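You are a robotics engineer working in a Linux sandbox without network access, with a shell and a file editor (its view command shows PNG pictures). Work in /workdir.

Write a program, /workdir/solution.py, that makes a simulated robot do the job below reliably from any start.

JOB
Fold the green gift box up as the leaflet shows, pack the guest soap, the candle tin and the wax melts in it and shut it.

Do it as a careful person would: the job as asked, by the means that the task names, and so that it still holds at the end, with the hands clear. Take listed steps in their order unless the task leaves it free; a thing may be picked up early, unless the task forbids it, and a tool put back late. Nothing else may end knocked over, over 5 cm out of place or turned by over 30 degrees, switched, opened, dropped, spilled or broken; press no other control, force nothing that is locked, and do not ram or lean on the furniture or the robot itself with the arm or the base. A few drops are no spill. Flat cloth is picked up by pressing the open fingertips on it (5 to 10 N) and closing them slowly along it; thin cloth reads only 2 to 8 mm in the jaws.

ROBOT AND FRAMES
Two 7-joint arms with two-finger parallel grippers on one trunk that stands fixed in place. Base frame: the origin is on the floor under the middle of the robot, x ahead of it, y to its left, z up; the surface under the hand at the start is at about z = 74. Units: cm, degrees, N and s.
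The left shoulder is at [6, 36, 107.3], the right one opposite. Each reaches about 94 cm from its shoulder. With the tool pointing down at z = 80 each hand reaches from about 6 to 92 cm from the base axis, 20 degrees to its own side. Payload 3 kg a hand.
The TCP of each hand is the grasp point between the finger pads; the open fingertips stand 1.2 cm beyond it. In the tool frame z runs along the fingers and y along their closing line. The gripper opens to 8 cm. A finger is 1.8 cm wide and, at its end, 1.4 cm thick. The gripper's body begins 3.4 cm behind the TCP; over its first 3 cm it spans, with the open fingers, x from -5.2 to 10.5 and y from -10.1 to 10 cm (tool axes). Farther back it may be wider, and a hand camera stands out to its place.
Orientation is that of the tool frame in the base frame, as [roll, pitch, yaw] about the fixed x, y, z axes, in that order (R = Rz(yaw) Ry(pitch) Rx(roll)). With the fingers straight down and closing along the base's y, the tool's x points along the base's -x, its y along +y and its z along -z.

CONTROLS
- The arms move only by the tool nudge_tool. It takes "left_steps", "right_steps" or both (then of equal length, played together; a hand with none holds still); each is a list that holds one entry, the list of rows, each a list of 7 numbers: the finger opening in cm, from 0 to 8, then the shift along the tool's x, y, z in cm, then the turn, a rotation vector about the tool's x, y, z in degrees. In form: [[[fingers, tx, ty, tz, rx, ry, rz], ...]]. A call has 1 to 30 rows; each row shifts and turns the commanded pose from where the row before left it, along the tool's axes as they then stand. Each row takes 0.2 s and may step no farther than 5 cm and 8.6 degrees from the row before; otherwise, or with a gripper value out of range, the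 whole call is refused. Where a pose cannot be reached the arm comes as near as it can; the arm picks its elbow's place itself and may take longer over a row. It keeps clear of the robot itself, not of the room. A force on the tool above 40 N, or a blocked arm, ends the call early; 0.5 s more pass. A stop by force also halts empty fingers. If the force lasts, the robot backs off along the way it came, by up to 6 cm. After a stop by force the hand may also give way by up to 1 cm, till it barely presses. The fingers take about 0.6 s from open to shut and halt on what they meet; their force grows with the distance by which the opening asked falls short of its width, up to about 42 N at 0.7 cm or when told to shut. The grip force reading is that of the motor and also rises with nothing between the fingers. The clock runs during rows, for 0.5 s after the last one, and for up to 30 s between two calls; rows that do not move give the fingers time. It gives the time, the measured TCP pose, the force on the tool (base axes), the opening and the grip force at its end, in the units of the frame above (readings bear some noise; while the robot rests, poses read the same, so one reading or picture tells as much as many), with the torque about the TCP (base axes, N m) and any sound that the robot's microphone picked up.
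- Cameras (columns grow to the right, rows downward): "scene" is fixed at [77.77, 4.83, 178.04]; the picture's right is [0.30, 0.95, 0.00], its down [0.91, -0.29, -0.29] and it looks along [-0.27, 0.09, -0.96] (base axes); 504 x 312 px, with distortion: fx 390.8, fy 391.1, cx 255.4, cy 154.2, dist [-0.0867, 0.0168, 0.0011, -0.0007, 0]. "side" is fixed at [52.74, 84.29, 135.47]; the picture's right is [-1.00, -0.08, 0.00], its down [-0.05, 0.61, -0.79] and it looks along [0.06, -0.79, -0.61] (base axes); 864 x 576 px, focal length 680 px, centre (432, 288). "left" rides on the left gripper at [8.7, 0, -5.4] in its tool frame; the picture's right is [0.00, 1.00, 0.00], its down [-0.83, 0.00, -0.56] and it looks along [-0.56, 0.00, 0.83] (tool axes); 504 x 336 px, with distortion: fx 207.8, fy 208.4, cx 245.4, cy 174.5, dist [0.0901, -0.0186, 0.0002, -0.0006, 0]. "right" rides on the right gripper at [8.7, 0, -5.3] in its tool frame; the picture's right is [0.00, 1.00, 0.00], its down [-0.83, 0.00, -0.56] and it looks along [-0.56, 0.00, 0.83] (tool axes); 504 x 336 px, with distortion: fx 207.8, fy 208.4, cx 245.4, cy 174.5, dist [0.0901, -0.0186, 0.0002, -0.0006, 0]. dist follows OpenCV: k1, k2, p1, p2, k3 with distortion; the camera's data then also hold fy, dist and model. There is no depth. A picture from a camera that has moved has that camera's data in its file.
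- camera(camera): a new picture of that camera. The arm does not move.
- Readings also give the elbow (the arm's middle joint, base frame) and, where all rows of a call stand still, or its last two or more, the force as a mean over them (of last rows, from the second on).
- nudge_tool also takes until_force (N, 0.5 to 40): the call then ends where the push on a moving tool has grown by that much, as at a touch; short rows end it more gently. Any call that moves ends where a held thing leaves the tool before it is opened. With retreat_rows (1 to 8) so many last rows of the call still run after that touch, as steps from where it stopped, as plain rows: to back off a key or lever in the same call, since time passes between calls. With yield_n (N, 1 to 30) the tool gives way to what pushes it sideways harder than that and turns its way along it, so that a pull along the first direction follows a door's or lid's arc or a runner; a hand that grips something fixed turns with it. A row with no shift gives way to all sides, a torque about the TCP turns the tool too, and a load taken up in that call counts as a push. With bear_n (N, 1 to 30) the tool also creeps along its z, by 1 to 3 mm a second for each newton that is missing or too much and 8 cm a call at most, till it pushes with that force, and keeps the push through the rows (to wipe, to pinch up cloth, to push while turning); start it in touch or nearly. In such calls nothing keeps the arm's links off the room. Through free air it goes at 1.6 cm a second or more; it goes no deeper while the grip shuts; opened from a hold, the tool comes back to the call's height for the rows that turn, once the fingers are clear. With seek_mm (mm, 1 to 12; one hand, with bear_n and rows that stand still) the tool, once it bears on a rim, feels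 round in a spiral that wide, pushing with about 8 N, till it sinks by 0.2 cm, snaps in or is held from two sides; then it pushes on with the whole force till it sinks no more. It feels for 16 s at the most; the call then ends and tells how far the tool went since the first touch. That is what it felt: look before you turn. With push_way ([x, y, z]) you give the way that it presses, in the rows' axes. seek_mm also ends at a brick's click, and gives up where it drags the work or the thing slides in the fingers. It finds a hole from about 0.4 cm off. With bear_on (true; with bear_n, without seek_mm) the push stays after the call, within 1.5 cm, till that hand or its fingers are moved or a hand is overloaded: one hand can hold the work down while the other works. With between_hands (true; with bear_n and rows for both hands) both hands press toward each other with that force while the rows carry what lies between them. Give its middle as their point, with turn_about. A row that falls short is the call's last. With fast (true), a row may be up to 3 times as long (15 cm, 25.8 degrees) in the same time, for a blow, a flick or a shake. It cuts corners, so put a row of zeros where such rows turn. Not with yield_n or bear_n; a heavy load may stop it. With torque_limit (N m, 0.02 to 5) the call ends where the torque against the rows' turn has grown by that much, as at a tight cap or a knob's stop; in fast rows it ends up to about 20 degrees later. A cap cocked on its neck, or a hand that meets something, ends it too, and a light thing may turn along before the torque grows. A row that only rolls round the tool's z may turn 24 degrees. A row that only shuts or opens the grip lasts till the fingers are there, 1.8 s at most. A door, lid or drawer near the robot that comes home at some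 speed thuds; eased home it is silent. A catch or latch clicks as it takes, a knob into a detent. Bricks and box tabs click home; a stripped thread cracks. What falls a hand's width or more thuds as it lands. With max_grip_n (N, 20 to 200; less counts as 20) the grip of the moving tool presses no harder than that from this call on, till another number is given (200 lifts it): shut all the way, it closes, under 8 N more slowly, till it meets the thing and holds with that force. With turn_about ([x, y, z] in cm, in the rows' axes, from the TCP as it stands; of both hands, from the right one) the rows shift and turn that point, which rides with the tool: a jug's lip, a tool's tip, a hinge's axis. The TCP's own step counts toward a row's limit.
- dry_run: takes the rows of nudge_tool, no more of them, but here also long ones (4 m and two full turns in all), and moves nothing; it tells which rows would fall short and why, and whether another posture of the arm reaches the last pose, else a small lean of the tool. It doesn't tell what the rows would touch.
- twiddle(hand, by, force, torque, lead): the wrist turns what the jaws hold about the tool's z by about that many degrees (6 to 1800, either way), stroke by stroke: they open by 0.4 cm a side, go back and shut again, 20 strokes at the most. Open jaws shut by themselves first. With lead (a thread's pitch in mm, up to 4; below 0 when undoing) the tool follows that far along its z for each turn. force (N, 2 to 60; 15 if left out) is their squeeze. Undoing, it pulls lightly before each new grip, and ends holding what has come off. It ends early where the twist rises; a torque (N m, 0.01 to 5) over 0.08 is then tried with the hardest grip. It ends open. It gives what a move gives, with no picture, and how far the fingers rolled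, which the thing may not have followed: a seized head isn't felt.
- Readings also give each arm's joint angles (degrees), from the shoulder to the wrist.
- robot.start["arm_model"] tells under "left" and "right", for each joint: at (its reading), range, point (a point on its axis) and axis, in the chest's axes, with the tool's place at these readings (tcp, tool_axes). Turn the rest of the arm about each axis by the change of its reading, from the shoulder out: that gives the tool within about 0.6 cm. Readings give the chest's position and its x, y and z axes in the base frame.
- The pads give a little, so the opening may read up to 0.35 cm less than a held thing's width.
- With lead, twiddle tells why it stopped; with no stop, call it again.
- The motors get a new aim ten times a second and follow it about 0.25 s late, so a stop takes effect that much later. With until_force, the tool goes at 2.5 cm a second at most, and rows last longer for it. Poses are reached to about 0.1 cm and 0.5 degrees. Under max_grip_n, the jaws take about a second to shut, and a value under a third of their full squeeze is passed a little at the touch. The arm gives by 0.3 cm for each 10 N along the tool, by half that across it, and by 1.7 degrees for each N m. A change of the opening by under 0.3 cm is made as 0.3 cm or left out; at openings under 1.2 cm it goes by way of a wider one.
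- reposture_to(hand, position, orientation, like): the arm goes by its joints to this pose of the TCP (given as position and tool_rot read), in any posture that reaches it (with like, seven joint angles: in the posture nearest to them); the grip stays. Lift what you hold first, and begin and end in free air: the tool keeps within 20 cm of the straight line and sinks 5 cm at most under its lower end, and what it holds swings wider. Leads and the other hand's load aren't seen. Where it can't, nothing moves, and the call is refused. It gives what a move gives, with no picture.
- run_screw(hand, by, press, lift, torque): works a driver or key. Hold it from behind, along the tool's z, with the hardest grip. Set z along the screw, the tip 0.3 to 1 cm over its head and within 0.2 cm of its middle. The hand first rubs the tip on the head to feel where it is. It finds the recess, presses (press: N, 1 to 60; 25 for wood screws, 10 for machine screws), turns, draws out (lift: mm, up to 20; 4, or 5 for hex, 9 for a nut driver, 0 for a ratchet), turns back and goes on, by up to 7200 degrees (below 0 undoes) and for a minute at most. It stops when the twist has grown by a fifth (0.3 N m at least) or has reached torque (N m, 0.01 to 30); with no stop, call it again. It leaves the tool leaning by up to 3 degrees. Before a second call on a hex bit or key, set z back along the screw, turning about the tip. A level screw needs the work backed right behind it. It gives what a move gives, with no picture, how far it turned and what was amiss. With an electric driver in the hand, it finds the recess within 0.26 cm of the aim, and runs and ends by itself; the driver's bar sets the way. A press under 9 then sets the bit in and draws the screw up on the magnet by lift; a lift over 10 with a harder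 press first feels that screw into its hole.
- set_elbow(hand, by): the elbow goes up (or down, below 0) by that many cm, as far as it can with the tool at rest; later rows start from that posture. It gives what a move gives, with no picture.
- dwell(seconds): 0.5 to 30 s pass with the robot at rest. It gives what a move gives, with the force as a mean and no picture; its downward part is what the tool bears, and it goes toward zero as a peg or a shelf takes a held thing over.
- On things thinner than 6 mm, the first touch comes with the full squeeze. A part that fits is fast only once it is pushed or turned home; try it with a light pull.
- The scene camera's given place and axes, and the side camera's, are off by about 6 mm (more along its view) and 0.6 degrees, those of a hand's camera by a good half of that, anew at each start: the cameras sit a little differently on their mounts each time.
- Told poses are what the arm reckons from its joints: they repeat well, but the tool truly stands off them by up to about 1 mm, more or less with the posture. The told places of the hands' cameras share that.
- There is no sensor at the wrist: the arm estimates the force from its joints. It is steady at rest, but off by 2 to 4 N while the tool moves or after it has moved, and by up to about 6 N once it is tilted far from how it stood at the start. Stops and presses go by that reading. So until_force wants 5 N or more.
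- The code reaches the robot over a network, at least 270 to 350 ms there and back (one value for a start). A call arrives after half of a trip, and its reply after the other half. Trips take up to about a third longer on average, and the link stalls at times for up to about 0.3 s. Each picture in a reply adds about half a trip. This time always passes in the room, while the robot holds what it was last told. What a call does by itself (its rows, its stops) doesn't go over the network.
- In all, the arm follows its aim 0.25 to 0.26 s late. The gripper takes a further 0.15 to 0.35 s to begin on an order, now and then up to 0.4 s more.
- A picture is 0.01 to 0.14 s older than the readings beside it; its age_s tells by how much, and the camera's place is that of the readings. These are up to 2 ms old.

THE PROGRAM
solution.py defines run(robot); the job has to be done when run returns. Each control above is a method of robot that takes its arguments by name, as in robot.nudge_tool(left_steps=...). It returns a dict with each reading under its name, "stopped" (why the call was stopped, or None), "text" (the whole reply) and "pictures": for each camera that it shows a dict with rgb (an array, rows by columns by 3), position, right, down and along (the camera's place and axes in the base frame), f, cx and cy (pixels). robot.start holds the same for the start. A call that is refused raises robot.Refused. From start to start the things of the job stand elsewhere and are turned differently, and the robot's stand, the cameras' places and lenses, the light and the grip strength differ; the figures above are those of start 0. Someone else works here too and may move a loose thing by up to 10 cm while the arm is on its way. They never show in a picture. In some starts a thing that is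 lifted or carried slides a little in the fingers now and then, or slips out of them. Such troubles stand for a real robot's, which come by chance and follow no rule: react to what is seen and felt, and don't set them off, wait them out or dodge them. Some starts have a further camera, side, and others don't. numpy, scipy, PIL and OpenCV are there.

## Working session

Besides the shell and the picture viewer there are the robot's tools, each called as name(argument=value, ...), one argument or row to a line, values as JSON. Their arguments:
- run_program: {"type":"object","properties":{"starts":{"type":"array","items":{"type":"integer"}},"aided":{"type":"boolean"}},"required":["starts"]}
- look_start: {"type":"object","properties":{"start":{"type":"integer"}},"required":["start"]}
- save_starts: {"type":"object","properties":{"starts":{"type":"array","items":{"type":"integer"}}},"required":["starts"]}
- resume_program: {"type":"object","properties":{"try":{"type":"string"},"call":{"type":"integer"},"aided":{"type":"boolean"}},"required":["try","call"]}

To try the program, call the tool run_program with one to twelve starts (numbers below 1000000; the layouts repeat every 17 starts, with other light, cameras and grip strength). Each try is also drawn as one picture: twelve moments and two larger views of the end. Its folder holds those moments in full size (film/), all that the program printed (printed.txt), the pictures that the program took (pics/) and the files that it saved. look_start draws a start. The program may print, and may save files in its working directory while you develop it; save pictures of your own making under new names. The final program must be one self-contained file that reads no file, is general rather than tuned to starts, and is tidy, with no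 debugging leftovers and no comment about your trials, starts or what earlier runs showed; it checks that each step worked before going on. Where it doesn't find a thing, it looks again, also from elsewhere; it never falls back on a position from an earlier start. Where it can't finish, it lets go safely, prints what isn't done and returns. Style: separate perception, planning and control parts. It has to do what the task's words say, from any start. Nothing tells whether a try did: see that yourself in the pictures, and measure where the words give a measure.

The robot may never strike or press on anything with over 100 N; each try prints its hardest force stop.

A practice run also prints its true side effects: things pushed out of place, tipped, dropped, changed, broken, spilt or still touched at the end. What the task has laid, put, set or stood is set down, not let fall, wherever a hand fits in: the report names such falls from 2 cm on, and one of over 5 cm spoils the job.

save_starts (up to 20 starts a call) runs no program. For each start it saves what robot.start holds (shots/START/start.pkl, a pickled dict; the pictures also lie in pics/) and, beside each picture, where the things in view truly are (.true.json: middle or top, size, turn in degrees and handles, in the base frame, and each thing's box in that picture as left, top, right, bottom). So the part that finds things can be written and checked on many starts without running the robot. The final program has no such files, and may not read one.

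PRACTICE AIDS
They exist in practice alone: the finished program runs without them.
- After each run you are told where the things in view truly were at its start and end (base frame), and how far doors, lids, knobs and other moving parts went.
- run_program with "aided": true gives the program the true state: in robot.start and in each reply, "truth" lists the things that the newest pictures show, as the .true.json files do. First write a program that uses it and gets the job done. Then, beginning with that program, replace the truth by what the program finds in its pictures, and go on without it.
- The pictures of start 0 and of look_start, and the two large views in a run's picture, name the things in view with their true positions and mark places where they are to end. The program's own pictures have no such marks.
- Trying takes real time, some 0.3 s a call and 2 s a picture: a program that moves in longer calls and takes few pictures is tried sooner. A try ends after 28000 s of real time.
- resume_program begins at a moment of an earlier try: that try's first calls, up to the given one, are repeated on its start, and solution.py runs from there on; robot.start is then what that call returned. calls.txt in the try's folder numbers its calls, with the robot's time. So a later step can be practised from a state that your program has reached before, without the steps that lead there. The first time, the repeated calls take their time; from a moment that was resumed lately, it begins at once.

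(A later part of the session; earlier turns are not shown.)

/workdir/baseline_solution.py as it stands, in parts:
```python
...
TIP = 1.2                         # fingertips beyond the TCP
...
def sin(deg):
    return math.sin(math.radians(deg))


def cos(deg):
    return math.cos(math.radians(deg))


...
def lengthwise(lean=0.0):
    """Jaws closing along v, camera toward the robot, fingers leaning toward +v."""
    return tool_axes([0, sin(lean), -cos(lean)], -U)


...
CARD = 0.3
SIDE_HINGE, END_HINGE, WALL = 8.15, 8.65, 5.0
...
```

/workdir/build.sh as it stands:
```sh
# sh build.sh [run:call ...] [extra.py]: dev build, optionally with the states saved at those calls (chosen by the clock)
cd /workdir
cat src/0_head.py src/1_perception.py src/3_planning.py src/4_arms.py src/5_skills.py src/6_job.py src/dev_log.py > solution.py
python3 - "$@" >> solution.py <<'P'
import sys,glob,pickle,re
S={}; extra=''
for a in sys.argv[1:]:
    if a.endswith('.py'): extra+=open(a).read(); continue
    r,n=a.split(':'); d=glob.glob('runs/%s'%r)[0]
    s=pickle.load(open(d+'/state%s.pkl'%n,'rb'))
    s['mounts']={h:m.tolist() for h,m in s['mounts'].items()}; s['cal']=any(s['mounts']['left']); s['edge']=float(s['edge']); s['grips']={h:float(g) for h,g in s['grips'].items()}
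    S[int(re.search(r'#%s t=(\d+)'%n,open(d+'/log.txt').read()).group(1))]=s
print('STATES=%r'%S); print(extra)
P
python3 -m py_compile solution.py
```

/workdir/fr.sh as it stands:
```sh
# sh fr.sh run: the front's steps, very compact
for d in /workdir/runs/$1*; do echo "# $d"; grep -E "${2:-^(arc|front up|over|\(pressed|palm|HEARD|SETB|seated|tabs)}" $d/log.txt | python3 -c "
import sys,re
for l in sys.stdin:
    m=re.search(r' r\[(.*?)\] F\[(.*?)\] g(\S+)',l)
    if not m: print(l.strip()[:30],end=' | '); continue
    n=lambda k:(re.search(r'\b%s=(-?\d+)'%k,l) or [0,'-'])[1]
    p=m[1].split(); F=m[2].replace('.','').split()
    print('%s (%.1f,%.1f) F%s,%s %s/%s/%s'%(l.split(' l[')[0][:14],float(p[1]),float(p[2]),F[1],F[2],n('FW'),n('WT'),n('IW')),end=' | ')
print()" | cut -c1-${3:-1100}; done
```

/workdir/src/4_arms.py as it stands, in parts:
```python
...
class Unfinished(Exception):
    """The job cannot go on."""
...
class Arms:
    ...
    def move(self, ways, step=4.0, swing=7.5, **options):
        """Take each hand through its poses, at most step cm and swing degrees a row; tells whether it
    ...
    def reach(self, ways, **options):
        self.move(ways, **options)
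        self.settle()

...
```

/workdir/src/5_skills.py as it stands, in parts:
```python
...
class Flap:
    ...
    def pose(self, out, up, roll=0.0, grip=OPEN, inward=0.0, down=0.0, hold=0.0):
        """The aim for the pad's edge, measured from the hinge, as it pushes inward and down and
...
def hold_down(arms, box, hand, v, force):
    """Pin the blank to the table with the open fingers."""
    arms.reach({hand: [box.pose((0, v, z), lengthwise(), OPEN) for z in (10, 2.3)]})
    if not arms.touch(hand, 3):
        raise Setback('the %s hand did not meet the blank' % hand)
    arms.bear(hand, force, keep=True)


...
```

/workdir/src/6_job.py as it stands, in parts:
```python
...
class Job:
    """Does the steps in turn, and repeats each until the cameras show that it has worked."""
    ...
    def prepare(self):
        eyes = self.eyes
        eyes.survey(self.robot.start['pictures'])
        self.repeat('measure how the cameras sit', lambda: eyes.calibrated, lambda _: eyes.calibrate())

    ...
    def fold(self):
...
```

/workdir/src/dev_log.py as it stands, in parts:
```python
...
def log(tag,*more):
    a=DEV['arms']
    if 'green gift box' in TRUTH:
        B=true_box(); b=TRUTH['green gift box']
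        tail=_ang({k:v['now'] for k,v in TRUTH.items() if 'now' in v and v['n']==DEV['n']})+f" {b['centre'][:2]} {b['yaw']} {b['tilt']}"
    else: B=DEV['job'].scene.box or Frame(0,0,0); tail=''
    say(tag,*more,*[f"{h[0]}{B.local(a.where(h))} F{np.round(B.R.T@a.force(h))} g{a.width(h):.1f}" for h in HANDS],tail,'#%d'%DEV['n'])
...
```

```bash
cd /workdir && cat src/6_job.py && cat dev/x_arc.py dev/x_tolock.py src/dev_log.py
```

```text
# ---------------------------------------------------------------------------------------------
# The job: looking
# ---------------------------------------------------------------------------------------------

def looking(tilt):
    """Fingers tilted toward the robot, so that the camera looks more nearly straight down."""
    return tool_axes([-sin(tilt), 0, -cos(tilt)], -U)


class Eyes:
    """Brings the cameras to where they see well and keeps the scene up to date."""

    def __init__(self, arms, scene):
        self.arms, self.scene = arms, scene
        self.mounts, self.calibrated = {hand: np.zeros(6) for hand in HANDS}, False

    def take(self, *cameras):
        return [Picture(camera, self.arms.picture(camera), self.mounts.get(camera, np.zeros(6))) for camera in cameras]

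    def survey(self, first_pictures):
        """Find the blank, the table's edge and the leaflet's stand."""
        scene, cameras = self.scene, ('scene', *HANDS)
        pictures = [Picture(camera, first_pictures[camera]) for camera in cameras]
        for view in [None, (45, 20), (60, 34), (40, 34)]:
            if view:
                self.arms.stand({hand: [Frame(view[0], side * view[1], 0).pose((0, 0, 36), lengthwise(), OPEN)]
                                 for hand, side in HANDS.items()})
                pictures = self.take(*cameras)
            box = fit_box(find_box(Box(60, 5, 0), pictures, 28, range(-180, 180, 6), 2), pictures, (2, 1, 0.6))
            if np.mean(agreement(box, pictures, 1)) > 0.3:
                scene.box = box
                scene.table_edge = scene.table_edge or find_table_edge(pictures, box)
                scene.leaflet = scene.leaflet or find_leaflet(pictures, box)
                if scene.table_edge and scene.leaflet:
                    return
        raise Unfinished('the box, the leaflet or the edge of the table cannot be seen')

    def calibrate(self):
        """Measure how the hands' cameras sit, from two views of the flat blank by each."""
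        pictures = self.look()
        frame = self.facing(self.scene.box)
        self.arms.move({hand: [frame.pose((2 * side, 11 + 19 * side, 20), crosswise(hand), OPEN)]
                        for hand, side in HANDS.items()})
        pictures, mounts = pictures + self.take(*HANDS), dict(self.mounts)
        box = fit_box(self.scene.box, pictures, (2, 1, 0.5, 0.3), mounts)
        log('calibrated %.2f' % np.mean(agreement(box, pictures)), mounts)  #D
        if np.mean(agreement(box, pictures)) < 0.8:
            raise Setback('the two views of the blank disagree')
        self.mounts, self.calibrated, self.scene.box = mounts, True, box

    @staticmethod
    def facing(box):
        """The box's frame, as far as the hands can turn with it."""
        return Frame(*box.origin[:2], np.clip(wrapped(box.yaw), -30, 30))

    def look(self, expected=None):
        """Stand back and see how the box and the items round it lie, given how the box should be."""
        scene = self.scene
        guesses = [expected, scene.box] if expected else [scene.box]
        hinges = [hinge for hinge in PANELS if hinge in guesses[0].angles
                  and (hinge == 'back wall' or guesses[0][hinge] != scene.box[hinge])]
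        u, z, axes = (5, 23, looking(20)) if guesses[0].angles else (-2, 20, looking(10))
        left = (u, 22, 29) if guesses[0]['lid'] > 60 else (u, 37, 27) if guesses[0]['back wall'] > 10 else (u, 22, z)
        for shift in [(0, 0), (4, 2), (-4, -2)]:
            frame = self.facing(guesses[0]).offset(*shift)
            stand_back(self.arms, frame, {'left': frame.pose(left, axes, OPEN),
                                          'right': frame.pose((u, -12, z), axes, OPEN)})
            pictures = self.take(*HANDS)
            box = follow_box(guesses, pictures, hinges)
            seen(box, pictures)  #D
            if np.mean(agreement(box, pictures, 0.4 if self.calibrated else 1)) > 0.65:
                scene.move_box(box)
                self.note_items(pictures[1], [name for name in ITEMS if box['lid'] < 20 or not scene.inside(name)])
                return pictures
            found = find_box(box, pictures + self.take('scene'), 24, range(-60, 61, 6), 2)
            guesses = [guess.at(*found.origin[:2], found.yaw) for guess in guesses]
            hinges = [hinge for hinge in PANELS if shows(hinge, guesses[0].angles.get(hinge, 0))]
        raise Unfinished('the box cannot be made out')

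    def note_items(self, picture, names):
        """Take note of where a picture shows these items; forget one that it should show and doesn't."""
        items = self.scene.items
        sightings = find_items(picture, self.scene.table_edge, self.scene.box, items)
        for name in names:
            if name in sightings:
                items[name] = sightings[name]
            elif name in items and in_view(picture, name, items[name]):
                del items[name]
        seen_items(self.scene, sightings)  #D

    def glance(self, *names):
        """Look with the right hand, from where it is, at these items and at those outside the box."""
        self.note_items(*self.take('right'), [name for name in ITEMS if name in names or not self.scene.inside(name)])

    def search_items(self):
        """Look over the right hand's side of the table until every item has been seen."""
        scene, near = self.scene, self.scene.table_edge + 17
        for x, y, tilt in [(near, -22, 10), (66, -26, 0), (near, -36, 10), (58, -12, 0)]:
            if len(scene.items) < len(ITEMS):
                cross_over(self.arms, Frame(x, y, 0).pose((0, 0, 0), looking(tilt), OPEN))
                self.glance()


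# ---------------------------------------------------------------------------------------------
# The job: its steps
# ---------------------------------------------------------------------------------------------

# rests: the angles that the hinges spring back to; leeway: how far from the work place the box may lie
Fold = namedtuple('Fold', 'what rests slack action leeway', defaults=[4.5])


def pair(panel, angle):
    return dict.fromkeys(both(panel), angle)


BEFORE_LOCKING = [
    Fold('break the creases of the wings', pair('wing', 18), 1,
         lambda arms, box, again: scoop(arms, over_wings(arms, box), 24 + 2 * again)),
    Fold('break the creases of the sides', pair('side', 18), 1,
         lambda arms, box, again: scoop(arms, over_sides(arms, box), 24 + 2 * again)),
    Fold('stand the sides up', pair('side', 78), 10,
         lambda arms, box, again: fold_sides(arms, box, 148 + 2 * again, 68)),
    Fold('turn the back ears in', pair('back ear', 88), 16,
         lambda arms, box, again: fold_ears(arms, box, 'left', 'back ear', 72)),
    Fold('turn the front ears in', pair('front ear', 88), 16,
         lambda arms, box, again: fold_ears(arms, box, 'right', 'front ear', 72)),
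    Fold('break the creases of the flap and the inner wall', {'flap': 19, 'inner wall': 9}, 1,
         lambda arms, box, again: scoop(arms, ends(arms, box), 24 + 2 * again)),
    Fold('crease the front wall', {'front wall': 39}, 19,
         lambda arms, box, again: raise_front(arms, box))]

AFTER_LOCKING = [
    Fold('turn the back ears out of the way of the back wall', pair('back ear', 88), 3.5,
         lambda arms, box, again: fold_ears(arms, box, 'left', 'back ear', 88)),
    Fold('raise the back wall', {'back wall': 28}, 12,
         lambda arms, box, again: raise_back(arms, box)),
    Fold('fold the wings in', pair('wing', 90), 6,
         lambda arms, box, again: fold_wings(arms, box, 164 + 2 * again, 84), 2.5),
    Fold('fold the flap in', {'flap': 60}, 1,
         lambda arms, box, again: fold_flap(arms, box))]


class Job:
    """Does the steps in turn, and repeats each until the cameras show that it has worked."""

    def __init__(self, robot):
        self.robot, self.arms, self.scene = robot, Arms(robot), Scene()
        self.eyes = Eyes(self.arms, self.scene)
        self.shoulder = self.arms.linkage['right'].points[0]
        self.lid_felt_home = False

    def do(self):
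        self.prepare()
        self.fold()
        self.pack()
        self.shut()

    def not_done(self):
        scene = self.scene
        steps = [('fold the box', scene.box and scene.box.locked and scene.box['flap'] >= 60),
                 *(('pack the ' + name, scene.packed(name)) for name in ITEMS),
                 ('shut the box', self.is_shut())]
        return [step for step, done in steps if not done]

    def attempt(self, action):
        """Tells whether an action ran to its end; if it didn't, the hands have let go."""
        try:
            action()
            return True
        except (Setback, self.robot.Refused) as setback:
            print('Setback: %s' % setback)
            log('SETBACK ' + str(setback)[:100])  #D
            let_go(self.arms)
            return False

    def repeat(self, what, done, action, expected=lambda: None, tries=3, passable=None):
        """Act and look, until the step is done; expected gives the box as the action should leave it."""
        for again in range(tries):
            if done():
                return
            stage(self, what, again)  #D
            self.attempt(lambda: action(again))
            if not self.attempt(lambda: self.eyes.look(expected())):
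                self.eyes.look(expected())
        if not (passable or done)():
            raise Unfinished('could not ' + what)

    def prepare(self):
        eyes = self.eyes
        eyes.survey(self.robot.start['pictures'])
        self.repeat('measure how the cameras sit', lambda: eyes.calibrated, lambda _: eyes.calibrate())

    def bring_within_reach(self):
        """Slide the blank to where both hands can work on it."""
        scene, place = self.scene, work_place(self.scene)

        def slide(_):
            self.clear(lambda: lane(scene.box, place))
            (shift_box if scene.box.locked else drag)(self.arms, scene.box, place)

        self.repeat('bring the blank within reach', lambda: lies_at(scene.box, place), slide,
                    lambda: scene.box.at(*place.origin[:2], place.yaw), tries=5, passable=lambda: workable(scene, 4.5))

    def make(self, fold):
        """Make a fold. A hinge that the cameras cannot judge counts as folded once the hands have felt it."""
        scene, rests = self.scene, fold.rests
        shown = {hinge: angle for hinge, angle in rests.items() if shows(hinge, angle)}

        def action(again):
            if not (scene.box.angles and workable(scene, fold.leeway)):
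                self.bring_within_reach()
            self.clear(lambda: lane(scene.box, scene.box))
            fold.action(self.arms, scene.box, again)
            scene.box = scene.box.folded({hinge: angle for hinge, angle in rests.items() if hinge not in shown})

        self.repeat(fold.what, lambda: all(scene.box[hinge] >= rests[hinge] - fold.slack for hinge in rests), action,
                    lambda: scene.box.folded(shown) if shown else None)

    def fold(self):
        arms, scene = self.arms, self.scene
        for fold in BEFORE_LOCKING:
            self.make(fold)
        self.repeat('lock the front wall', lambda: scene.box.locked, lambda _: lock_front(arms, scene.box),
                    lambda: scene.box.with_tabs_in() if arms.clicks >= TABS else
                    scene.box.folded({'front wall': 88, 'inner wall': 88, **pair('side', 88)}), tries=5)
        for fold in AFTER_LOCKING:
            self.make(fold)

    def pack(self):
        self.repeat('pack the box', lambda: all(map(self.scene.packed, ITEMS)), lambda _: self.pack_next(), tries=12)

    def shut(self):
        scene = self.scene

        def action(_):
            self.lid_felt_home = False
            self.lid_felt_home = (press_again if self.lid_within(20) else shut_lid)(self.arms, scene.box)

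        self.repeat('shut the lid', self.is_shut, action,
                    lambda: scene.box.folded({'back wall': 88, 'lid': 92, 'flap': 88}), tries=4)

    def lid_within(self, angle):
        return self.scene.box['back wall'] + self.scene.box['lid'] > 180 - angle

    def is_shut(self):
        """The last few degrees are felt, for they hardly change the box's outline."""
        return self.lid_felt_home and self.lid_within(12)

    def clear(self, ground):
        """Move aside the items that lie on some ground, which is given as a function."""
        scene = self.scene

        def park_all(_):
            self.eyes.search_items()
            for name in sorted(in_the_way(scene, ground()), key=self.room, reverse=True):
                if name in scene.items:
                    self.park(name, ground())

        self.repeat('find the items and clear them out of the way',
                    lambda: len(scene.items) == len(ITEMS) and not in_the_way(scene, ground()), park_all, tries=5)

    def room(self, name):
        return plan_grasp(self.scene, name, self.shoulder)[1]

    def park(self, name, keep_clear):
        self.move_item(name, lambda grasp: plan_parking(self.scene, grasp, keep_clear))

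    def pack_next(self):
        """Put the next item in the box, or first move it or its neighbour to where it can be taken."""
        scene = self.scene
        self.eyes.search_items()
        name = min((name for name in ITEMS if not scene.packed(name)), key=lambda name: name not in scene.items)
        if name not in scene.items:
            raise Setback('the %s is nowhere to be seen' % name)
        frame, keep_clear = scene.items[name], [Block(scene.box, 12, 16, 9)]
        beside = [other for other, at in scene.items.items()
                  if other != name and at.distance(frame) < 10 and not scene.inside(other)]
        if lean_to_reach(frame, self.shoulder):
            self.park(name, keep_clear)
        elif beside and self.room(name) < 0.4:
            self.park(max(beside + [name], key=self.room), keep_clear)
        else:
            self.move_item(name, lambda grasp: plan_packing(scene, grasp))

    def move_item(self, name, plan_target):
        arms, scene = self.arms, self.scene
        grasp = self.close_in(name)
        target = plan_target(grasp)
        if target is None:
            raise Setback('there is no room for the %s' % name)
        route = plan_route(scene, grasp, target)
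        floor, new_floor = (scene.box.floor_under(hold.spot) for hold in (grasp, target))
        pick(arms, grasp, floor)
        del scene.items[name]
        try:
            carry(arms, name, route)
            put(arms, target, new_floor)
        except Setback:
            if holds(arms, name):
                aim = arms.aim['right']
                carry(arms, name, [shifted(aim, (route[-1].p[2] - aim.p[2]) * UP), *route[::-1]])
                put(arms, grasp, floor)
            raise
        scene.items[name] = target.spot

    def close_in(self, name):
        """Come down over an item, looking at it on the way; returns the grasp for it."""
        scene = self.scene
        grasp, _ = plan_grasp(scene, name, self.shoulder)
        for last, z in zip((0, 16, 8, 8, 8), (16, 8, 8, 8, 8)):
            hover(self.arms, grasp, z)
            self.eyes.glance(name)
            if name not in scene.items:
                raise Setback('the %s is no longer there' % name)
            before, (grasp, _) = grasp, plan_grasp(scene, name, self.shoulder, grasp.spot.yaw)
            if z == last and grasp.spot.distance(before.spot) < 1 and abs(grasp.spot.yaw - before.spot.yaw) < 16:
                hover(self.arms, grasp, z)
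                return grasp
        raise Setback('the %s does not keep still' % name)


def run(robot):
    job = Job(robot)
    try:
        job.do()
        print('The box is folded, packed and shut.')
    except (Unfinished, Setback, robot.Refused) as trouble:
        print('Stopped: %s. Not done: %s.' % (trouble, ', '.join(job.not_done())))
        log('STOPPED %s' % trouble)  #D
        let_go(job.arms)
def raise_front(arms, box):
    def outer_pad(v, z):
        return box.pose((0, v, z), lengthwise(14), 6.0, (0, -3, TIP))
    hold_down(arms, box, 'left', 9, 20)
    arms.reach({'right': [outer_pad(-20, 9), outer_pad(-20, 2.5)]})
    for w in ((-20, 0.6), (-18.2, 0.6), (-17.4, 2.7), (-16, 4.9), (-14, 6.7), (-11.7, 7.8), (-8.7, 8.2)):
        arms.move({'right': [outer_pad(*w)]}, step=0.5)
        log('arc')
    log('front up')
    arms.move({'right': [outer_pad(-15, 8.2), outer_pad(-18, 12)]}, step=1)
_lf=lock_front; ONCE=[1]
def lock_front(arms, box):
    if not ONCE: raise Unfinished('test')
    ONCE.pop(); _lf(arms, box)
AFTER_LOCKING = []
def _do(self):
    self.prepare(); self.fold()
Job.do = _do
AFTER_LOCKING = []
def _do(self):
    self.prepare(); self.fold()
Job.do = _do


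import builtins, pickle, time, traceback
np.set_printoptions(precision=2, suppress=True, linewidth=200)
_f=open('log.txt','w'); _q=open('q.txt','w'); TRUTH={}; DEV={'n':0,'arms':None,'job':None,'pics':[]}
NAMES={'right side':'far side','left side':'near side','lid flap':'flap','right lid wing':'far wing','left lid wing':'near wing','right front ear':'far front ear','left front ear':'near front ear','right back ear':'far back ear','left back ear':'near back ear'}
def _ab(k): return ''.join(w[0] for w in k.split()).upper().replace('FW','Fw' if k=='far wing' else 'FW').replace('NW','Nw')
def _note(r):
    t=r.get('truth')
    if t:
        for x in (t['things'] if isinstance(t,dict) else t):
            k=x['name'].replace('green gift box ',''); TRUTH[NAMES.get(k,k)]=dict(x,n=DEV['n'])
def true_box():
    b=TRUTH['green gift box']; return Box(b['centre'][0],b['centre'][1],b['yaw'],{k:v['now'] for k,v in TRUTH.items() if 'now' in v and abs(v['now'])>2})
def say(*a): builtins.print(*a,file=_f,flush=True)
def _ang(d): return ' '.join('%s=%.0f'%(_ab(k),v) for k,v in sorted(d.items()) if abs(v)>0.4)
def log(tag,*more):
    a=DEV['arms']
    if 'green gift box' in TRUTH:
        B=true_box(); b=TRUTH['green gift box']
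        tail=_ang({k:v['now'] for k,v in TRUTH.items() if 'now' in v and v['n']==DEV['n']})+f" {b['centre'][:2]} {b['yaw']} {b['tilt']}"
    else: B=DEV['job'].scene.box or Frame(0,0,0); tail=''
    say(tag,*more,*[f"{h[0]}{B.local(a.where(h))} F{np.round(B.R.T@a.force(h))} g{a.width(h):.1f}" for h in HANDS],tail,'#%d'%DEV['n'])
def seen(box,pics):
    t=''
    if 'green gift box' in TRUTH:
        T=true_box(); t='err %s %.1f '%((box.origin-T.origin)[:2],box.yaw-T.yaw)+_ang({k:box[k]-v['now'] for k,v in TRUTH.items() if 'now' in v and v['n']>=DEV['n']-2 and abs(box[k]-v['now'])>4})
    say('SEEN %.2f'%np.mean(agreement(box,pics)),box.origin[:2],'%.1f'%box.yaw,'LOCKED'*box.locked,_ang(box.angles),t,'#%d'%DEV['n'])
def seen_items(scene,sightings):
    o=[]
    for n,f in scene.items.items():
        t=TRUTH.get(n); e='' if not t else ' e%.1f/%.0f'%(np.hypot(*(f.origin-t['centre'])[:2]),0 if ITEMS[n].round else wrapped(f.yaw-t['yaw'],180))
        o.append('%s%s%s %.0f%s'%(n[0],'*'*(n in sightings),scene.box.local(f.origin)[:2] if scene.inside(n) else f.origin[:2],f.yaw,e))
    say('ITEMS',*o,'#%d'%DEV['n'])
def stage(job,what,again):
    say('==',what,again,'#%d'%DEV['n'],'t=%.0f'%job.arms.readings['clock'])
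    pickle.dump(dict(mounts=job.eyes.mounts,box=_box(job.scene.box),edge=job.scene.table_edge,leaflet=_fr(job.scene.leaflet),items={n:_fr(f) for n,f in job.scene.items.items()},clicks=job.arms.clicks,grips={h:p.grip for h,p in job.arms.aim.items()}),open('state%d.pkl'%DEV['n'],'wb'))
def _fr(f): return (*map(float,f.origin[:2]),f.yaw)
def _box(b): return (*_fr(b),{k:float(v) for k,v in b.angles.items()},b.locked)
class Spy:
    def __init__(s,robot):
        s._r=robot; s.start=dict(robot.start); s.Refused=robot.Refused; s.elbow=0
        if 'arm_model' not in s.start: s.start.update(MODEL)
        _note(s.start)
    def __getattr__(s,name):
        def call(**k):
            r=getattr(s._r,name)(**k); DEV['n']+=1; old={n:TRUTH[n]['centre'] for n in (*ITEMS,'green gift box') if n in TRUTH}; _note(r)
            for n,c in old.items():
                d=np.array(TRUTH[n]['centre'])-c
                if np.linalg.norm(d)>2 and min(np.linalg.norm(DEV['arms'].where(h)-c) for h in HANDS)>9: say('MOVED',n,d,'#%d'%DEV['n'])
            if r.get('stopped') and 'as was asked' not in r['stopped']: say('STOP',r['stopped'][:200],'#%d'%DEV['n'])
            if r.get('heard'): say('HEARD',r['heard'],'#%d'%DEV['n'])
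            e=r.get('right_elbow')
            if e: _q.write('%d %s %s %s\n'%(DEV['n'],name,*['%s e%s p%s'%(np.round(r[h+'_joint angles']).astype(int).tolist(),np.round(r[h+'_elbow']).astype(int).tolist(),np.round(r[h+'_position']).astype(int).tolist()) for h in HANDS])); _q.flush()
            if e and e[1]<-40 and e[1]<s.elbow-2: say('ELBOW',e,'#%d'%DEV['n'])
            if e: s.elbow=e[1]
            if name=='camera': pickle.dump(dict(camera=k['camera'],data=r['pictures'][k['camera']],truth={k:dict(v) for k,v in TRUTH.items()}),open('pic%d.pkl'%DEV['n'],'wb'))
            return r
        return call
_nud=Arms._nudge
def _n(s,paths,options):
    st=_nud(s,paths,options)
    for h in paths:
        if np.linalg.norm(s.pose(h).p-s.aim[h].p)>0.8 and np.linalg.norm(s.force(h))<8: say('OFF',h,s.pose(h).p-s.aim[h].p,np.array(s.joints(h)).round(),'#%d'%DEV['n'])
    if st and 'out of reach' in st: say('SHORT',st[:200],'#%d'%DEV['n'])
    return st
Arms._nudge=_n
_job=Job.__init__
def _j(s,robot):
    _job(s,robot); DEV['job']=s; DEV['arms']=s.arms
    STATE=STATES[min(STATES,key=lambda t:abs(t-robot.start['clock']))] if STATES and robot.start['clock']>1 else None
    if STATE:
        c=s.scene; c.box=Box(*STATE['box']); c.table_edge=STATE['edge']; c.leaflet=Frame(*STATE['leaflet']); c.items={n:Frame(*f) for n,f in STATE['items'].items()}
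        s.eyes.mounts={h:np.array(m) for h,m in STATE['mounts'].items()}; s.eyes.calibrated=STATE['cal']; s.arms.clicks=STATE['clicks']; s.eyes.survey=lambda *a:None
        for h,g in STATE['grips'].items(): s.arms.aim[h]=s.arms.aim[h]._replace(grip=g)
Job.__init__=_j
_run=run
def run(robot):
    t=time.time()
    try: _run(Spy(robot))
    except Exception: say(traceback.format_exc()); raise
    log('END t=%.0f real=%.0f'%(DEV['arms'].readings['clock'],time.time()-t))
MODEL={'arm_model': {'left': {'at': [26.3, 17.86, 4.78, 101.19, -1.69, 60.98, 31.65], 'range': [[-164.0, 164.0], [-99.0, 99.0], [-164.0, 164.0], [6.0, 174.0], [-164.0, 164.0], [-33.0, 179.0], [-209.0, 119.0]], 'point': [[6.0, 36.0, 0.0], [6.0, 36.0, 0.0], [14.69, 31.71, 30.08], [21.4, 27.62, 27.56], [53.52, 8.1, 16.16], [53.52, 8.1, 16.16], [61.02, 3.48, 5.47]], 'axis': [[0.0, 0.0, -1.0], [0.443, 0.8965, 0.0], [-0.2749, 0.1359, -0.9518], [0.5126, 0.8583, -0.0256], [-0.7446, 0.4591, 0.4846], [0.5249, 0.8511, 0.0002], [-0.0007, 0.0002, 1.0]], 'slides': [False, False, False, False, False, False, False], 'tcp': [61.02, 3.48, -4.53], 'tool_axes': [[-1.0, 0.0003, -0.0007], [0.0003, 1.0, -0.0002], [0.0007, -0.0002, -1.0]]}, 'right': {'at': [-18.23, -11.81, 0.48, 142.41, 0.11, 49.37, -17.89], 'range': [[-164.0, 164.0], [-99.0, 99.0], [-164.0, 164.0], [6.0, 174.0], [-164.0, 164.0], [-33.0, 179.0], [-209.0, 119.0]], 'point': [[6.0, -36.0, 0.0], [6.0, -36.0, 0.0], [-0.15, -33.98, 30.93], [7.55, -36.44, 32.62], [40.42, -47.0, 13.9], [40.42, -47.0, 13.9], [48.8, -49.7, 3.21]], 'axis': [[0.0, 0.0, 1.0], [0.3128, 0.9498, 0.0], [-0.1945, 0.064, 0.9788], [0.3051, 0.9523, -0.0017], [0.7228, -0.2327, -0.6507], [0.3062, 0.952, -0.0003], [0.0006, -0.0005, -1.0]], 'slides': [False, False, False, False, False, False, False], 'tcp':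 [48.81, -49.71, -6.79], 'tool_axes': [[-1.0, -0.001, -0.0006], [-0.001, 1.0, -0.0005], [0.0006, -0.0005, -1.0]]}}, 'chest axes': [[1.0, 0.0, 0.0], [0.0, 1.0, 0.0], [0.0, 0.0, 1.0]], 'chest position': [0.0, -0.0, 107.32]}
```

```bash
cd /workdir && cat src/0_head.py src/4_arms.py
```

```text
"""Fold the green gift box, pack the soap, the tin and the wax melts in it and shut it.

Lengths are in cm, angles in degrees, forces in N. The box's frame has its origin on the table under
the middle of the floor panel, u across the blank (away from the robot), v toward the lid, z up.
"""
import math
import re
from collections import namedtuple
from contextlib import suppress
from functools import partial

import cv2
import numpy as np
from scipy import ndimage
from scipy.optimize import least_squares
from scipy.spatial.transform import Rotation

# ---------------------------------------------------------------------------------------------
# Geometry
# ---------------------------------------------------------------------------------------------

U, V, UP = np.eye(3)
DOWN = -UP
HANDS = {'left': 1, 'right': -1}  # the side of the box, along v, on which each hand works
TIP = 1.2                         # fingertips beyond the TCP
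HALF_FINGER = 0.9                 # half a finger's width
FINGER = 1.35                     # a fingertip's thickness
OPEN = 8.0
WRIST_RANGE = (-65, 195)          # of the right hand; the left one's is its mirror image
TABLE = 74.0

Pose = namedtuple('Pose', 'p R grip')


def sin(deg):
    return math.sin(math.radians(deg))


def cos(deg):
    return math.cos(math.radians(deg))


def wrapped(angle, period=360):
    return (angle + period / 2) % period - period / 2


def unit(v):
    v = np.asarray(v, float)
    return v / np.linalg.norm(v, axis=-1, keepdims=True)


def turn(axis, deg):
    return cv2.Rodrigues(unit(axis) * math.radians(deg))[0]


def tool_axes(z, x):
    """Orientation with the fingers along z and the camera toward x."""
    z = unit(z)
    x = unit(np.asarray(x, float) - z * np.dot(x, z))
    return np.stack([x, np.cross(z, x), z], axis=1)


def lengthwise(lean=0.0):
    """Jaws closing along v, camera toward the robot, fingers leaning toward +v."""
    return tool_axes([0, sin(lean), -cos(lean)], -U)


def crosswise(hand, lean=0.0):
    """Jaws closing along u, wrist and camera leaning out to the hand's own side."""
    side = HANDS[hand]
    return tool_axes([0, -side * sin(lean), -cos(lean)], side * V)


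def wrist_angle(hand, R):
    """How far the hand is turned about the vertical, within the range of its wrist."""
    middle = -HANDS[hand] * np.mean(WRIST_RANGE)
    return middle + wrapped(math.degrees(math.atan2(-R[1, 0], -R[0, 0])) - middle)


def shifted(pose, by):
    return pose._replace(p=pose.p + by)


class Frame:
    """A level frame on the table."""

    def __init__(self, x, y, yaw):
        self.origin = np.array([x, y, TABLE], float)
        self.yaw = float(yaw)
        self.R = turn(UP, yaw)

    def point(self, local):
        return self.origin + np.asarray(local, float) @ self.R.T

    def way(self, local):
        return np.asarray(local, float) @ self.R.T

    def local(self, point):
        return (np.asarray(point, float) - self.origin) @ self.R

    def offset(self, u, v, yaw=0.0):
        return Frame(*self.point((u, v, 0))[:2], self.yaw + yaw)

    def distance(self, other):
        return np.linalg.norm(other.origin - self.origin)

    def pose(self, at, axes, grip, tool_point=(0, 0, TIP)):
        """The pose that puts a point of the tool at a point of this frame."""
        R = self.R @ axes
        return Pose(self.point(at) - R @ np.asarray(tool_point, float), R, grip)


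# ---------------------------------------------------------------------------------------------
# The things of the job
# ---------------------------------------------------------------------------------------------

CARD = 0.3
SIDE_HINGE, END_HINGE, WALL = 8.15, 8.65, 5.0
EAR_HINGE = 8.33
LID, FLAP = 16.31, 4.14
FLAP_HINGE = END_HINGE + WALL + LID
WING_HINGE, WING, WING_MIDDLE = 7.71, 4.19, 23.3

Panel = namedtuple('Panel', 'parent hinge outward corners')


def blank_panels():
    """The convex panels of the flat blank, parents first, each with the hinge that it turns on."""

    def strip(inner, half_inner, outer, half_outer):
        return [(-half_inner, inner), (half_inner, inner), (half_outer, outer), (-half_outer, outer)]

    panels = {
        'floor': (None, (0, 0), V, strip(-END_HINGE, SIDE_HINGE, END_HINGE, SIDE_HINGE)),
        'front wall': ('floor', (0, -END_HINGE), -V, strip(-END_HINGE, SIDE_HINGE, -13.65, SIDE_HINGE)),
        'wall top': ('front wall', (0, -13.65), -V, strip(-13.65, 7.85, -14.31, 7.85)),
        'inner wall': ('wall top', (0, -14.31), -V, strip(-14.31, 7.85, -19.25, 7.6)),
        'back wall': ('floor', (0, END_HINGE), V, strip(END_HINGE, SIDE_HINGE, 13.65, SIDE_HINGE)),
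        'lid': ('back wall', (0, 13.65), V, strip(13.65, WING_HINGE, FLAP_HINGE, WING_HINGE)),
        'flap': ('lid', (0, FLAP_HINGE), V, strip(FLAP_HINGE, 7.15, FLAP_HINGE + FLAP, 6.0))}
    for name, side in SIDES.items():
        def mirrored(*corners):
            return [(side * u, v) for u, v in corners]
        panels[name + ' side'] = ('floor', (side * SIDE_HINGE, 0), side * U, mirrored(
            (SIDE_HINGE, -EAR_HINGE), (13.15, -EAR_HINGE), (13.15, EAR_HINGE), (SIDE_HINGE, EAR_HINGE)))
        for ear, tip in ((' front ear', -14.25), (' back ear', 14.0)):
            end = np.sign(tip)
            panels[name + ear] = (name + ' side', (0, end * EAR_HINGE), end * V, mirrored(
                (8.45, end * EAR_HINGE), (13.0, end * EAR_HINGE), (13.0, tip - 2 * end), (12.0, tip), (8.45, tip)))
        panels[name + ' wing'] = ('lid', (side * WING_HINGE, 0), side * U, mirrored(
            (WING_HINGE, 14.3), (9.3, 14.9), (10.8, 16.5), (11.9, 19.0), (11.9, 27.7), (WING_HINGE, 29.3)))
    return {name: Panel(parent, np.r_[hinge, 0.0], outward, np.c_[corners, np.zeros(len(corners))])
            for name, (parent, hinge, outward, corners) in panels.items()}


SIDES = {'far': 1, 'near': -1}
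PANELS = blank_panels()


def both(panel):
    return [side + ' ' + panel for side in SIDES]


TABS = 2
LOCKED_BY_TABS = ['front wall', 'inner wall', *both('side'), *both('front ear')]


class Box(Frame):
    """Where the box lies, and the angle of each hinge that has been creased (0 flat, 90 square)."""

    def __init__(self, x, y, yaw, angles=(), locked=False):
        super().__init__(x, y, yaw)
        self.angles, self.locked = dict(angles), locked

    def __getitem__(self, hinge):
        hinge = 'inner wall' if hinge == 'wall top' else hinge  # the two creases of the roll-over move alike
        return 89.5 if self.locked and hinge in LOCKED_BY_TABS else self.angles.get(hinge, 0.0)

    def folded(self, angles):
        return Box(*self.origin[:2], self.yaw, {**self.angles, **angles}, self.locked)

    def at(self, x, y, yaw):
        return Box(x, y, yaw, self.angles, self.locked)

    def with_tabs_in(self):
        free = {hinge: angle for hinge, angle in self.angles.items() if hinge not in LOCKED_BY_TABS}
        return Box(*self.origin[:2], self.yaw, free, True)

    def surrounds(self, frame):
        return self.locked and abs(self.local(frame.origin)).max() < SIDE_HINGE

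    def floor_under(self, frame):
        return CARD * self.surrounds(frame)

    def placements(self):
        """For each panel, the turn and the shift from the flat blank into the base frame."""
        placed = {None: (self.R, self.origin + CARD / 2 * UP)}
        for name, panel in PANELS.items():
            R, t = placed[panel.parent]
            fold = turn(np.cross(panel.outward, UP), self[name])
            placed[name] = (R @ fold, t + R @ (panel.hinge - fold @ panel.hinge))
        return [placed[name] for name in PANELS]


GOAL = 6.8  # half the square within the box that the wings and the flap leave free

Kind = namedtuple('Kind', 'length width height round red contrast')  # contrast: of its rim, in warmth
ITEMS = {'guest soap': Kind(7.0, 4.6, 2.2, False, False, 0.05),
         'candle tin': Kind(5.2, 5.2, 2.2, True, False, 0.12),
         'wax melts': Kind(5.6, 3.8, 2.0, False, True, 0.3)}

LEAFLET_WIDTH, LEAFLET_DEPTH, LEAFLET_HEIGHT, LEAFLET_LEAN = 42.0, 19.3, 26.5, 27.0

RING = np.array([(cos(angle), sin(angle), 0) for angle in np.arange(5.625, 360, 11.25)])


def rim_of(kind, margin=0.0):
    """Points round an item's foot, in its own frame."""
    ring = RING if kind.round else RING / abs(RING).max(axis=1, keepdims=True)
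    return ring * [kind.length / 2 + margin, kind.width / 2 + margin, 0]


def rim_normals(kind):
    return RING if kind.round else np.sign(RING) * (abs(RING) == abs(RING).max(axis=1, keepdims=True))


# ---------------------------------------------------------------------------------------------
# Control: the arms
# ---------------------------------------------------------------------------------------------

class Setback(Exception):
    """A step did not go as planned; the job looks again and repeats it."""


class OutOfReach(Setback):
    """An arm cannot follow its way in the posture that it has."""


class Unfinished(Exception):
    """The job cannot go on."""


class Linkage:
    """One arm's joints: which posture suits a pose, and how far the arm gives under a load."""

    STIFFNESS = np.array([1550, 1550, 1550, 1550, 500, 300, 50.0])  # N m / rad

    def __init__(self, start, hand):
        model = start['arm_model'][hand]
        chest, axes = np.array(start['chest position']), np.array(start['chest axes'])
        self.hand, self.side = hand, HANDS[hand]
        self.zero, self.range = np.array(model['at']), np.array(model['range'])
        self.points = np.array(model['point']) @ axes + chest
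        self.axes = np.array([unit(a) for a in np.array(model['axis']) @ axes])
        self.tcp = np.array(model['tcp']) @ axes + chest
        self.tool = (np.array(model['tool_axes']) @ axes).T

    def chain(self, joints):
        """The TCP, the tool's axes, and a point and the axis of each joint."""
        R, t, points, axes = np.eye(3), np.zeros(3), [], []
        for point, axis, angle in zip(self.points, self.axes, np.array(joints) - self.zero):
            points.append(R @ point + t)
            axes.append(R @ axis)
            joint = turn(axis, angle)
            t = t + R @ (point - joint @ point)
            R = R @ joint
        return R @ self.tcp + t, R @ self.tool, np.array(points), np.array(axes)

    def posture(self, pose, twist=None):
        """Joint angles for a pose with the elbow up, where it is clear of the room. Unless the upper
        arm's twist is given, the elbow goes a little inward as the arm reaches down."""

        def miss(joints):
            tcp, tool, _, _ = self.chain(joints)
            wanted = np.interp(joints[1], [0, 25], [0, -28]) if twist is None else twist
            return np.r_[tcp - pose.p, 20 * (tool - pose.R).ravel(), 0.1 * (joints[2] - wanted)]

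        x, y, _ = pose.p - self.points[0]
        heading = math.degrees(math.atan2(-self.side * y, x))
        seed = [heading, 15, 0, 125, 20, 45, heading + self.side * wrist_angle(self.hand, pose.R)]
        return least_squares(miss, np.clip(seed, *(self.range + [1, -1]).T), bounds=self.range.T, max_nfev=25).x

    def give(self, joints, wrench):
        """Shift (cm) and turn (rad) of the TCP under a force and a torque (N m)."""
        tcp, _, points, axes = self.chain(joints)
        jacobian = np.vstack([np.cross(axes, tcp - points).T / 100, axes.T])
        motion = jacobian @ (jacobian.T @ wrench / self.STIFFNESS)
        return 100 * motion[:3], motion[3:]


class Arms:
    """Moves both hands through poses of the base frame and keeps their latest readings."""

    MAX_ROWS = 30

    def __init__(self, robot):
        self.robot = robot
        self.readings = robot.start
        self.linkage = {hand: Linkage(robot.start, hand) for hand in HANDS}
        self.aim = {hand: self.pose(hand) for hand in HANDS}
        self.clicks = 0

    def pose(self, hand):
        R = Rotation.from_euler('xyz', self.readings[hand + '_tool_rot'], degrees=True).as_matrix()
        return Pose(np.array(self.readings[hand + '_position']), R, min(OPEN, max(0.0, self.width(hand))))

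    def where(self, hand, tool_point=(0, 0, TIP)):
        pose = self.pose(hand)
        return pose.p + pose.R @ np.asarray(tool_point, float)

    def force(self, hand):
        return np.array(self.readings[hand + '_contact_force'])

    def width(self, hand):
        return self.readings[hand + '_grip_width']

    def laden(self):
        """Whether the right hand has shut on something thicker than card."""
        return self.aim['right'].grip == 0 and self.width('right') > 1.8

    def joints(self, hand):
        return self.readings[hand + '_joint angles']

    def loaded(self, hand, pose, loads):
        """The aim that brings the tool to a pose while it bears the loads, as (tool point, force)."""
        wrench = sum(np.r_[force, np.cross(pose.R @ np.asarray(point) / 100, force)] for point, force in loads)
        shift, twist = self.linkage[hand].give(self.joints(hand), wrench)
        return Pose(pose.p - shift, Rotation.from_rotvec(-twist).as_matrix() @ pose.R, pose.grip)

    def move(self, ways, step=4.0, swing=7.5, **options):
        """Take each hand through its poses, at most step cm and swing degrees a row; tells whether it
        stopped at a touch."""
        paths = {hand: self._path(hand, way, step, swing) for hand, way in ways.items()}
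        rows, laden = max(len(path) for path in paths.values()), self.laden()
        paths = {hand: path + path[-1:] * (rows - len(path)) for hand, path in paths.items()}
        for first in range(0, rows, self.MAX_ROWS):
            stop = self._nudge({hand: path[first:first + self.MAX_ROWS] for hand, path in paths.items()}, options)
            if not stop:
                continue
            if 'until_force' in options and 'as was asked' in stop:
                return True
            if laden or 'left the tool' not in stop:
                raise (OutOfReach if 'out of reach' in stop else Setback)(stop)
            row = min(first + int(re.search(r'row (\d+)', stop).group(1)), rows) - 1
            return self.move({hand: path[row:] for hand, path in paths.items()}, step, swing, **options)
        return False

    def roam(self, ways, **options):
        """Go through free air; an arm that runs out of reach well above the box stays where it got to."""
        try:
            self.move(ways, **options)
        except OutOfReach:
            for hand, way in ways.items():
                with suppress(OutOfReach):
                    self.move({hand: way[-1:]}, **options)
                if self.where(hand)[2] < TABLE + 9:
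                    raise

    def settle(self):
        """Bring hands that stand off their aim onto it."""
        ways = {}
        for hand, aim in self.aim.items():
            pose = self.pose(hand)
            off = Rotation.from_matrix(pose.R @ aim.R.T).magnitude()
            astray = np.linalg.norm(pose.p - aim.p) > 0.15 or off > 0.012
            if astray and np.linalg.norm(self.force(hand)) < 5:
                ways[hand] = [aim]
                self._adopt(hand)
        if ways:
            self.move(ways)

    def reach(self, ways, **options):
        self.move(ways, **options)
        self.settle()

    def swing(self, hand, pose, twist=None):
        """Go by the joints, through free air, into the usual posture for a pose."""
        try:
            self.readings = self.robot.reposture_to(
                hand=hand, position=pose.p.tolist(), like=self.linkage[hand].posture(pose, twist).tolist(),
                orientation=Rotation.from_matrix(pose.R).as_euler('xyz', degrees=True).tolist())
        except self.robot.Refused as why:
            log('REFUSED %s %s' % (hand, why))  #D
            self.move({hand: [pose]})
        self._adopt(hand)
        if self.readings['stopped']:
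            raise Setback(self.readings['stopped'])

    def stand(self, ways, twists=None):
        """Go through free air, and take up each arm's usual posture at the end of its way."""
        self.roam(ways)
        for hand, way in ways.items():
            self.keep_posture(hand, way[-1], (twists or {}).get(hand))

    def keep_posture(self, hand, pose, twist=None, within=15):
        if abs(self.linkage[hand].posture(pose, twist) - self.joints(hand)).max() > within:
            self.swing(hand, pose, twist)

    def lift(self, by, *hands):
        self.move({hand: [shifted(self.aim[hand], by * UP)] for hand in hands})

    def grip(self, hand, opening, **options):
        self.move({hand: [self.aim[hand]._replace(grip=opening)] * 4}, **options)

    def bear(self, hand, force, grip=None, keep=False):
        """Press straight down with a force; with keep, go on pressing while the other hand works."""
        aim = self.aim[hand] if grip is None else self.aim[hand]._replace(grip=grip)
        options = {'bear_on': True} if keep else {}
        self.move({hand: [aim] * 6}, bear_n=force, push_way=(aim.R.T @ DOWN).tolist(), **options)

    def touch(self, hand, depth=2.5):
        """Go down until the fingers meet something; tells whether they did."""
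        return self.move({hand: [shifted(self.aim[hand], depth * DOWN)]}, step=0.25, until_force=5)

    def picture(self, camera):
        return self.robot.camera(camera=camera)['pictures'][camera]

    def _adopt(self, hand):
        self.aim[hand] = self.pose(hand)._replace(grip=self.aim[hand].grip)

    def _path(self, hand, way, step, swing):
        path, start = [], self.aim[hand]
        for goal in way:
            yaw = wrist_angle(hand, goal.R) - wrist_angle(hand, start.R)
            tilt = Rotation.from_matrix(start.R.T @ turn(UP, -yaw) @ goal.R).as_rotvec()
            rows = max(1, math.ceil(np.linalg.norm(goal.p - start.p) / step),
                       math.ceil(np.linalg.norm(np.degrees(start.R @ tilt) + yaw * UP) / swing))
            for part in np.arange(1, rows + 1) / rows:
                R = turn(UP, yaw * part) @ start.R @ Rotation.from_rotvec(tilt * part).as_matrix()
                path.append(Pose(start.p + (goal.p - start.p) * part, R, goal.grip))
            start = goal
        return path

    def _nudge(self, paths, options):
        steps = {}
        for hand, path in paths.items():
            rows = []
            for pose in path:
                last = self.aim[hand]
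                twist = Rotation.from_matrix(last.R.T @ pose.R).as_rotvec(degrees=True)
                rows.append([float(pose.grip), *(last.R.T @ (pose.p - last.p)).tolist(), *twist.tolist()])
                self.aim[hand] = pose
            steps[hand + '_steps'] = [rows]
        self.readings = self.robot.nudge_tool(**steps, **options)
        self.clicks += str(self.readings.get('heard', '')).count('click')
        short = [f'{key}: {why}' for key, why in self.readings.items() if 'out of reach' in key]
        stop = self.readings['stopped'] or ', '.join(short)
        if stop or 'bear_n' in options:
            for hand in paths:
                self._adopt(hand)
        return stop
```

```bash
cd /workdir && for r in 113 097 119; do sh fr.sh $r '^(front up|ears pressed|over|\(pressed|centred)' 420; done 2>/dev/null | sed -E 's/ears pressed \([^)]*\) F[-0-9,]+ /E /g' | cut -c1-330 | head -40
```

```text
# /workdir/runs/113_start1
front up (-6.1,8.7) F-2,2 66/10/59 | E -/-/33 | E -/-/33 | E -/-/33 | over (-9.7,5.8) F-1,2 85/10/64 | (pressed (-9.3,3.7) F1,6 90/12/115 | centred (-7.8,1.8) F1,-1 91/13/140 | E -/-/82 | E -/-/82 | E -/-/82 | (pressed (-8.2,4.3) F2,2 78/27/96 | 
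# /workdir/runs/113_start12
front up (-6.0,8.8) F0,1 75/9/43 | E -/-/26 | E -/-/26 | E -/-/26 | over (-9.8,5.8) F-3,2 91/14/50 | (pressed (-9.2,3.8) F2,8 90/71/52 | centred (-8.3,1.8) F2,2 90/70/109 | over wing (23.1,0.9) F1,1 -/-/90 | 
# /workdir/runs/113_start3
front up (-5.7,8.7) F1,0 83/6/30 | E -/-/23 | E -/-/23 | E -/-/23 | over (-10.0,5.8) F-4,3 91/19/45 | (pressed (-9.3,3.8) F4,7 90/77/43 | centred (-8.3,1.8) F2,1 90/70/109 | over wing (23.1,0.9) F2,-0 -/-/89 | 
# /workdir/runs/113_start6
front up (-5.7,8.8) F-1,1 79/8/38 | E -/-/24 | E -/-/24 | E -/-/24 | over (-9.7,5.7) F-4,2 91/16/49 | (pressed (-9.1,3.7) F1,5 90/75/48 | centred (-8.3,1.7) F1,0 90/74/106 | over wing (23.0,0.9) F0,-1 -/-/90 | 
# /workdir/runs/113_start7
front up (-5.9,8.8) F-1,2 76/9/41 | E -/-/25 | E -/-/25 | E -/-/25 | over (-9.8,5.7) F-5,2 91/16/49 | (pressed (-9.3,3.9) F-1,11 90/69/52 | centred (-8.3,1.8) F1,0 90/73/107 | E -/-/61 | E -/-/61 | E -/-/61 | (pressed (-8.7,4.4) F4,3 74/53/
# /workdir/runs/113_start9
front up (-6.0,8.8) F-4,2 74/9/43 | E -/-/26 | E -/-/26 | E -/-/26 | over (-9.9,5.8) F-7,-0 91/14/50 | (pressed (-9.3,3.9) F-3,8 90/68/50 | centred (-8.3,1.8) F-0,-0 90/70/108 | over wing (23.0,0.9) F-1,-0 -/-/- | 
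# /workdir/runs/097_start10
front up (-6.0,8.7) F-1,0 82/6/23 | E -/-/17 | E -/-/17 | E -/-/17 | over (-9.9,5.8) F-6,1 91/26/36 | (pressed (-9.3,4.0) F-2,11 91/75/34 | centred (-8.3,1.8) F-1,6 90/73/107 | 
# /workdir/runs/097_start11
front up (-5.7,8.8) F-5,0 80/7/36 | E -/-/24 | E -/-/24 | E -/-/24 | over (-9.6,5.8) F-6,0 91/17/48 | (pressed (-9.1,3.8) F1,6 90/71/49 | centred (-8.3,1.6) F-1,4 90/73/107 | 
# /workdir/runs/097_start12
front up (-5.9,8.7) F-0,3 76/9/44 | E -/-/27 | E -/-/27 | E -/-/27 | over (-9.7,5.6) F-1,4 91/14/54 | (pressed (-9.2,3.8) F1,8 90/66/57 | centred (-8.4,1.6) F1,6 90/73/107 | 
# /workdir/runs/097_start14
front up (-5.9,8.8) F-1,2 70/10/53 | E -/-/30 | E -/-/30 | E -/-/30 | over (-9.6,5.7) F-1,3 90/12/56 | (pressed (-9.3,3.7) F3,5 81/16/110 | centred (-8.4,1.5) F1,1 91/55/124 | E -/-/74 | E -/-/74 | E -/-/74 | (pressed (-8.5,4.4) F5,1 75/41/83 | c
# /workdir/runs/097_start15
front up (-5.9,8.8) F-4,-0 77/9/40 | E -/-/24 | E -/-/24 | E -/-/24 | over (-10.2,5.6) F-7,-1 91/16/46 | (pressed (-9.6,3.8) F-2,8 90/84/42 | centred (-7.8,1.5) F-4,3 90/85/78 | E -/-/57 | E -/-/57 | E -/-/57 | (pressed (-8.4,4.4) F2,
# /workdir/runs/097_start16
front up (-5.9,8.8) F-3,2 76/9/39 | E -/-/24 | E -/-/24 | E -/-/24 | over (-10.1,5.7) F-6,2 91/16/46 | (pressed (-9.4,3.9) F-0,8 90/78/44 | centred (-7.9,1.8) F-2,7 90/78/88 | 
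# /workdir/runs/119_start1
front up (-5.8,9.1) F-1,4 66/13/48 | E -/-/24 | E -/-/24 | E 30/-/- | over (-9.8,5.7) F-1,2 60/11/92 | (pressed (-9.4,4.2) F-2,20 60/11/110 | 
```

```bash
cd /workdir && cat > dev/x_arc.py <<'E'
def raise_front(arms, box):
    def outer_pad(v, z, lean=14):
        return box.pose((0, v, z), lengthwise(lean), 6.0, (0, -3, TIP))
    hold_down(arms, box, 'left', 9, 20)
    arms.reach({'right': [outer_pad(-20, 9), outer_pad(-20, 2.5)]})
    for ws in ([(-20, 0.6), (-18.3, 0.6)], [(-17.5, 2.7), (-16.1, 4.9)], [(-14, 6.7), (-11.7, 7.8)], [(-14.5, 6.7), (-19, 6), (-18.5, 3.6, 30)]):
        arms.move({'right': [outer_pad(*w) for w in ws]}, step=0.5)
        log('arc')
    for aa in ([28], [36, 44], [52, 60], [68, 76], [84, 92]):
        arms.move({'right': [outer_pad(-END_HINGE - 7.5 * cos(a), CARD / 2 + 7.5 * sin(a), 30) for a in aa]}, step=0.5)
        log('arc')
    arms.move({'right': [outer_pad(-15, 7.5, 22), outer_pad(-18, 12, 12)]}, step=1)
    log('front up')
_lf=lock_front; ONCE=[1]
def lock_front(arms, box):
    if not ONCE: raise Unfinished('test')
    ONCE.pop(); _lf(arms, box)
AFTER_LOCKING = []
def _do(self):
    self.prepare(); self.fold()
Job.do = _do
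E
sh build.sh 113_start1:185 113_start7:198 097_start14:213 dev/x_arc.py
```

```text
(no output)
```

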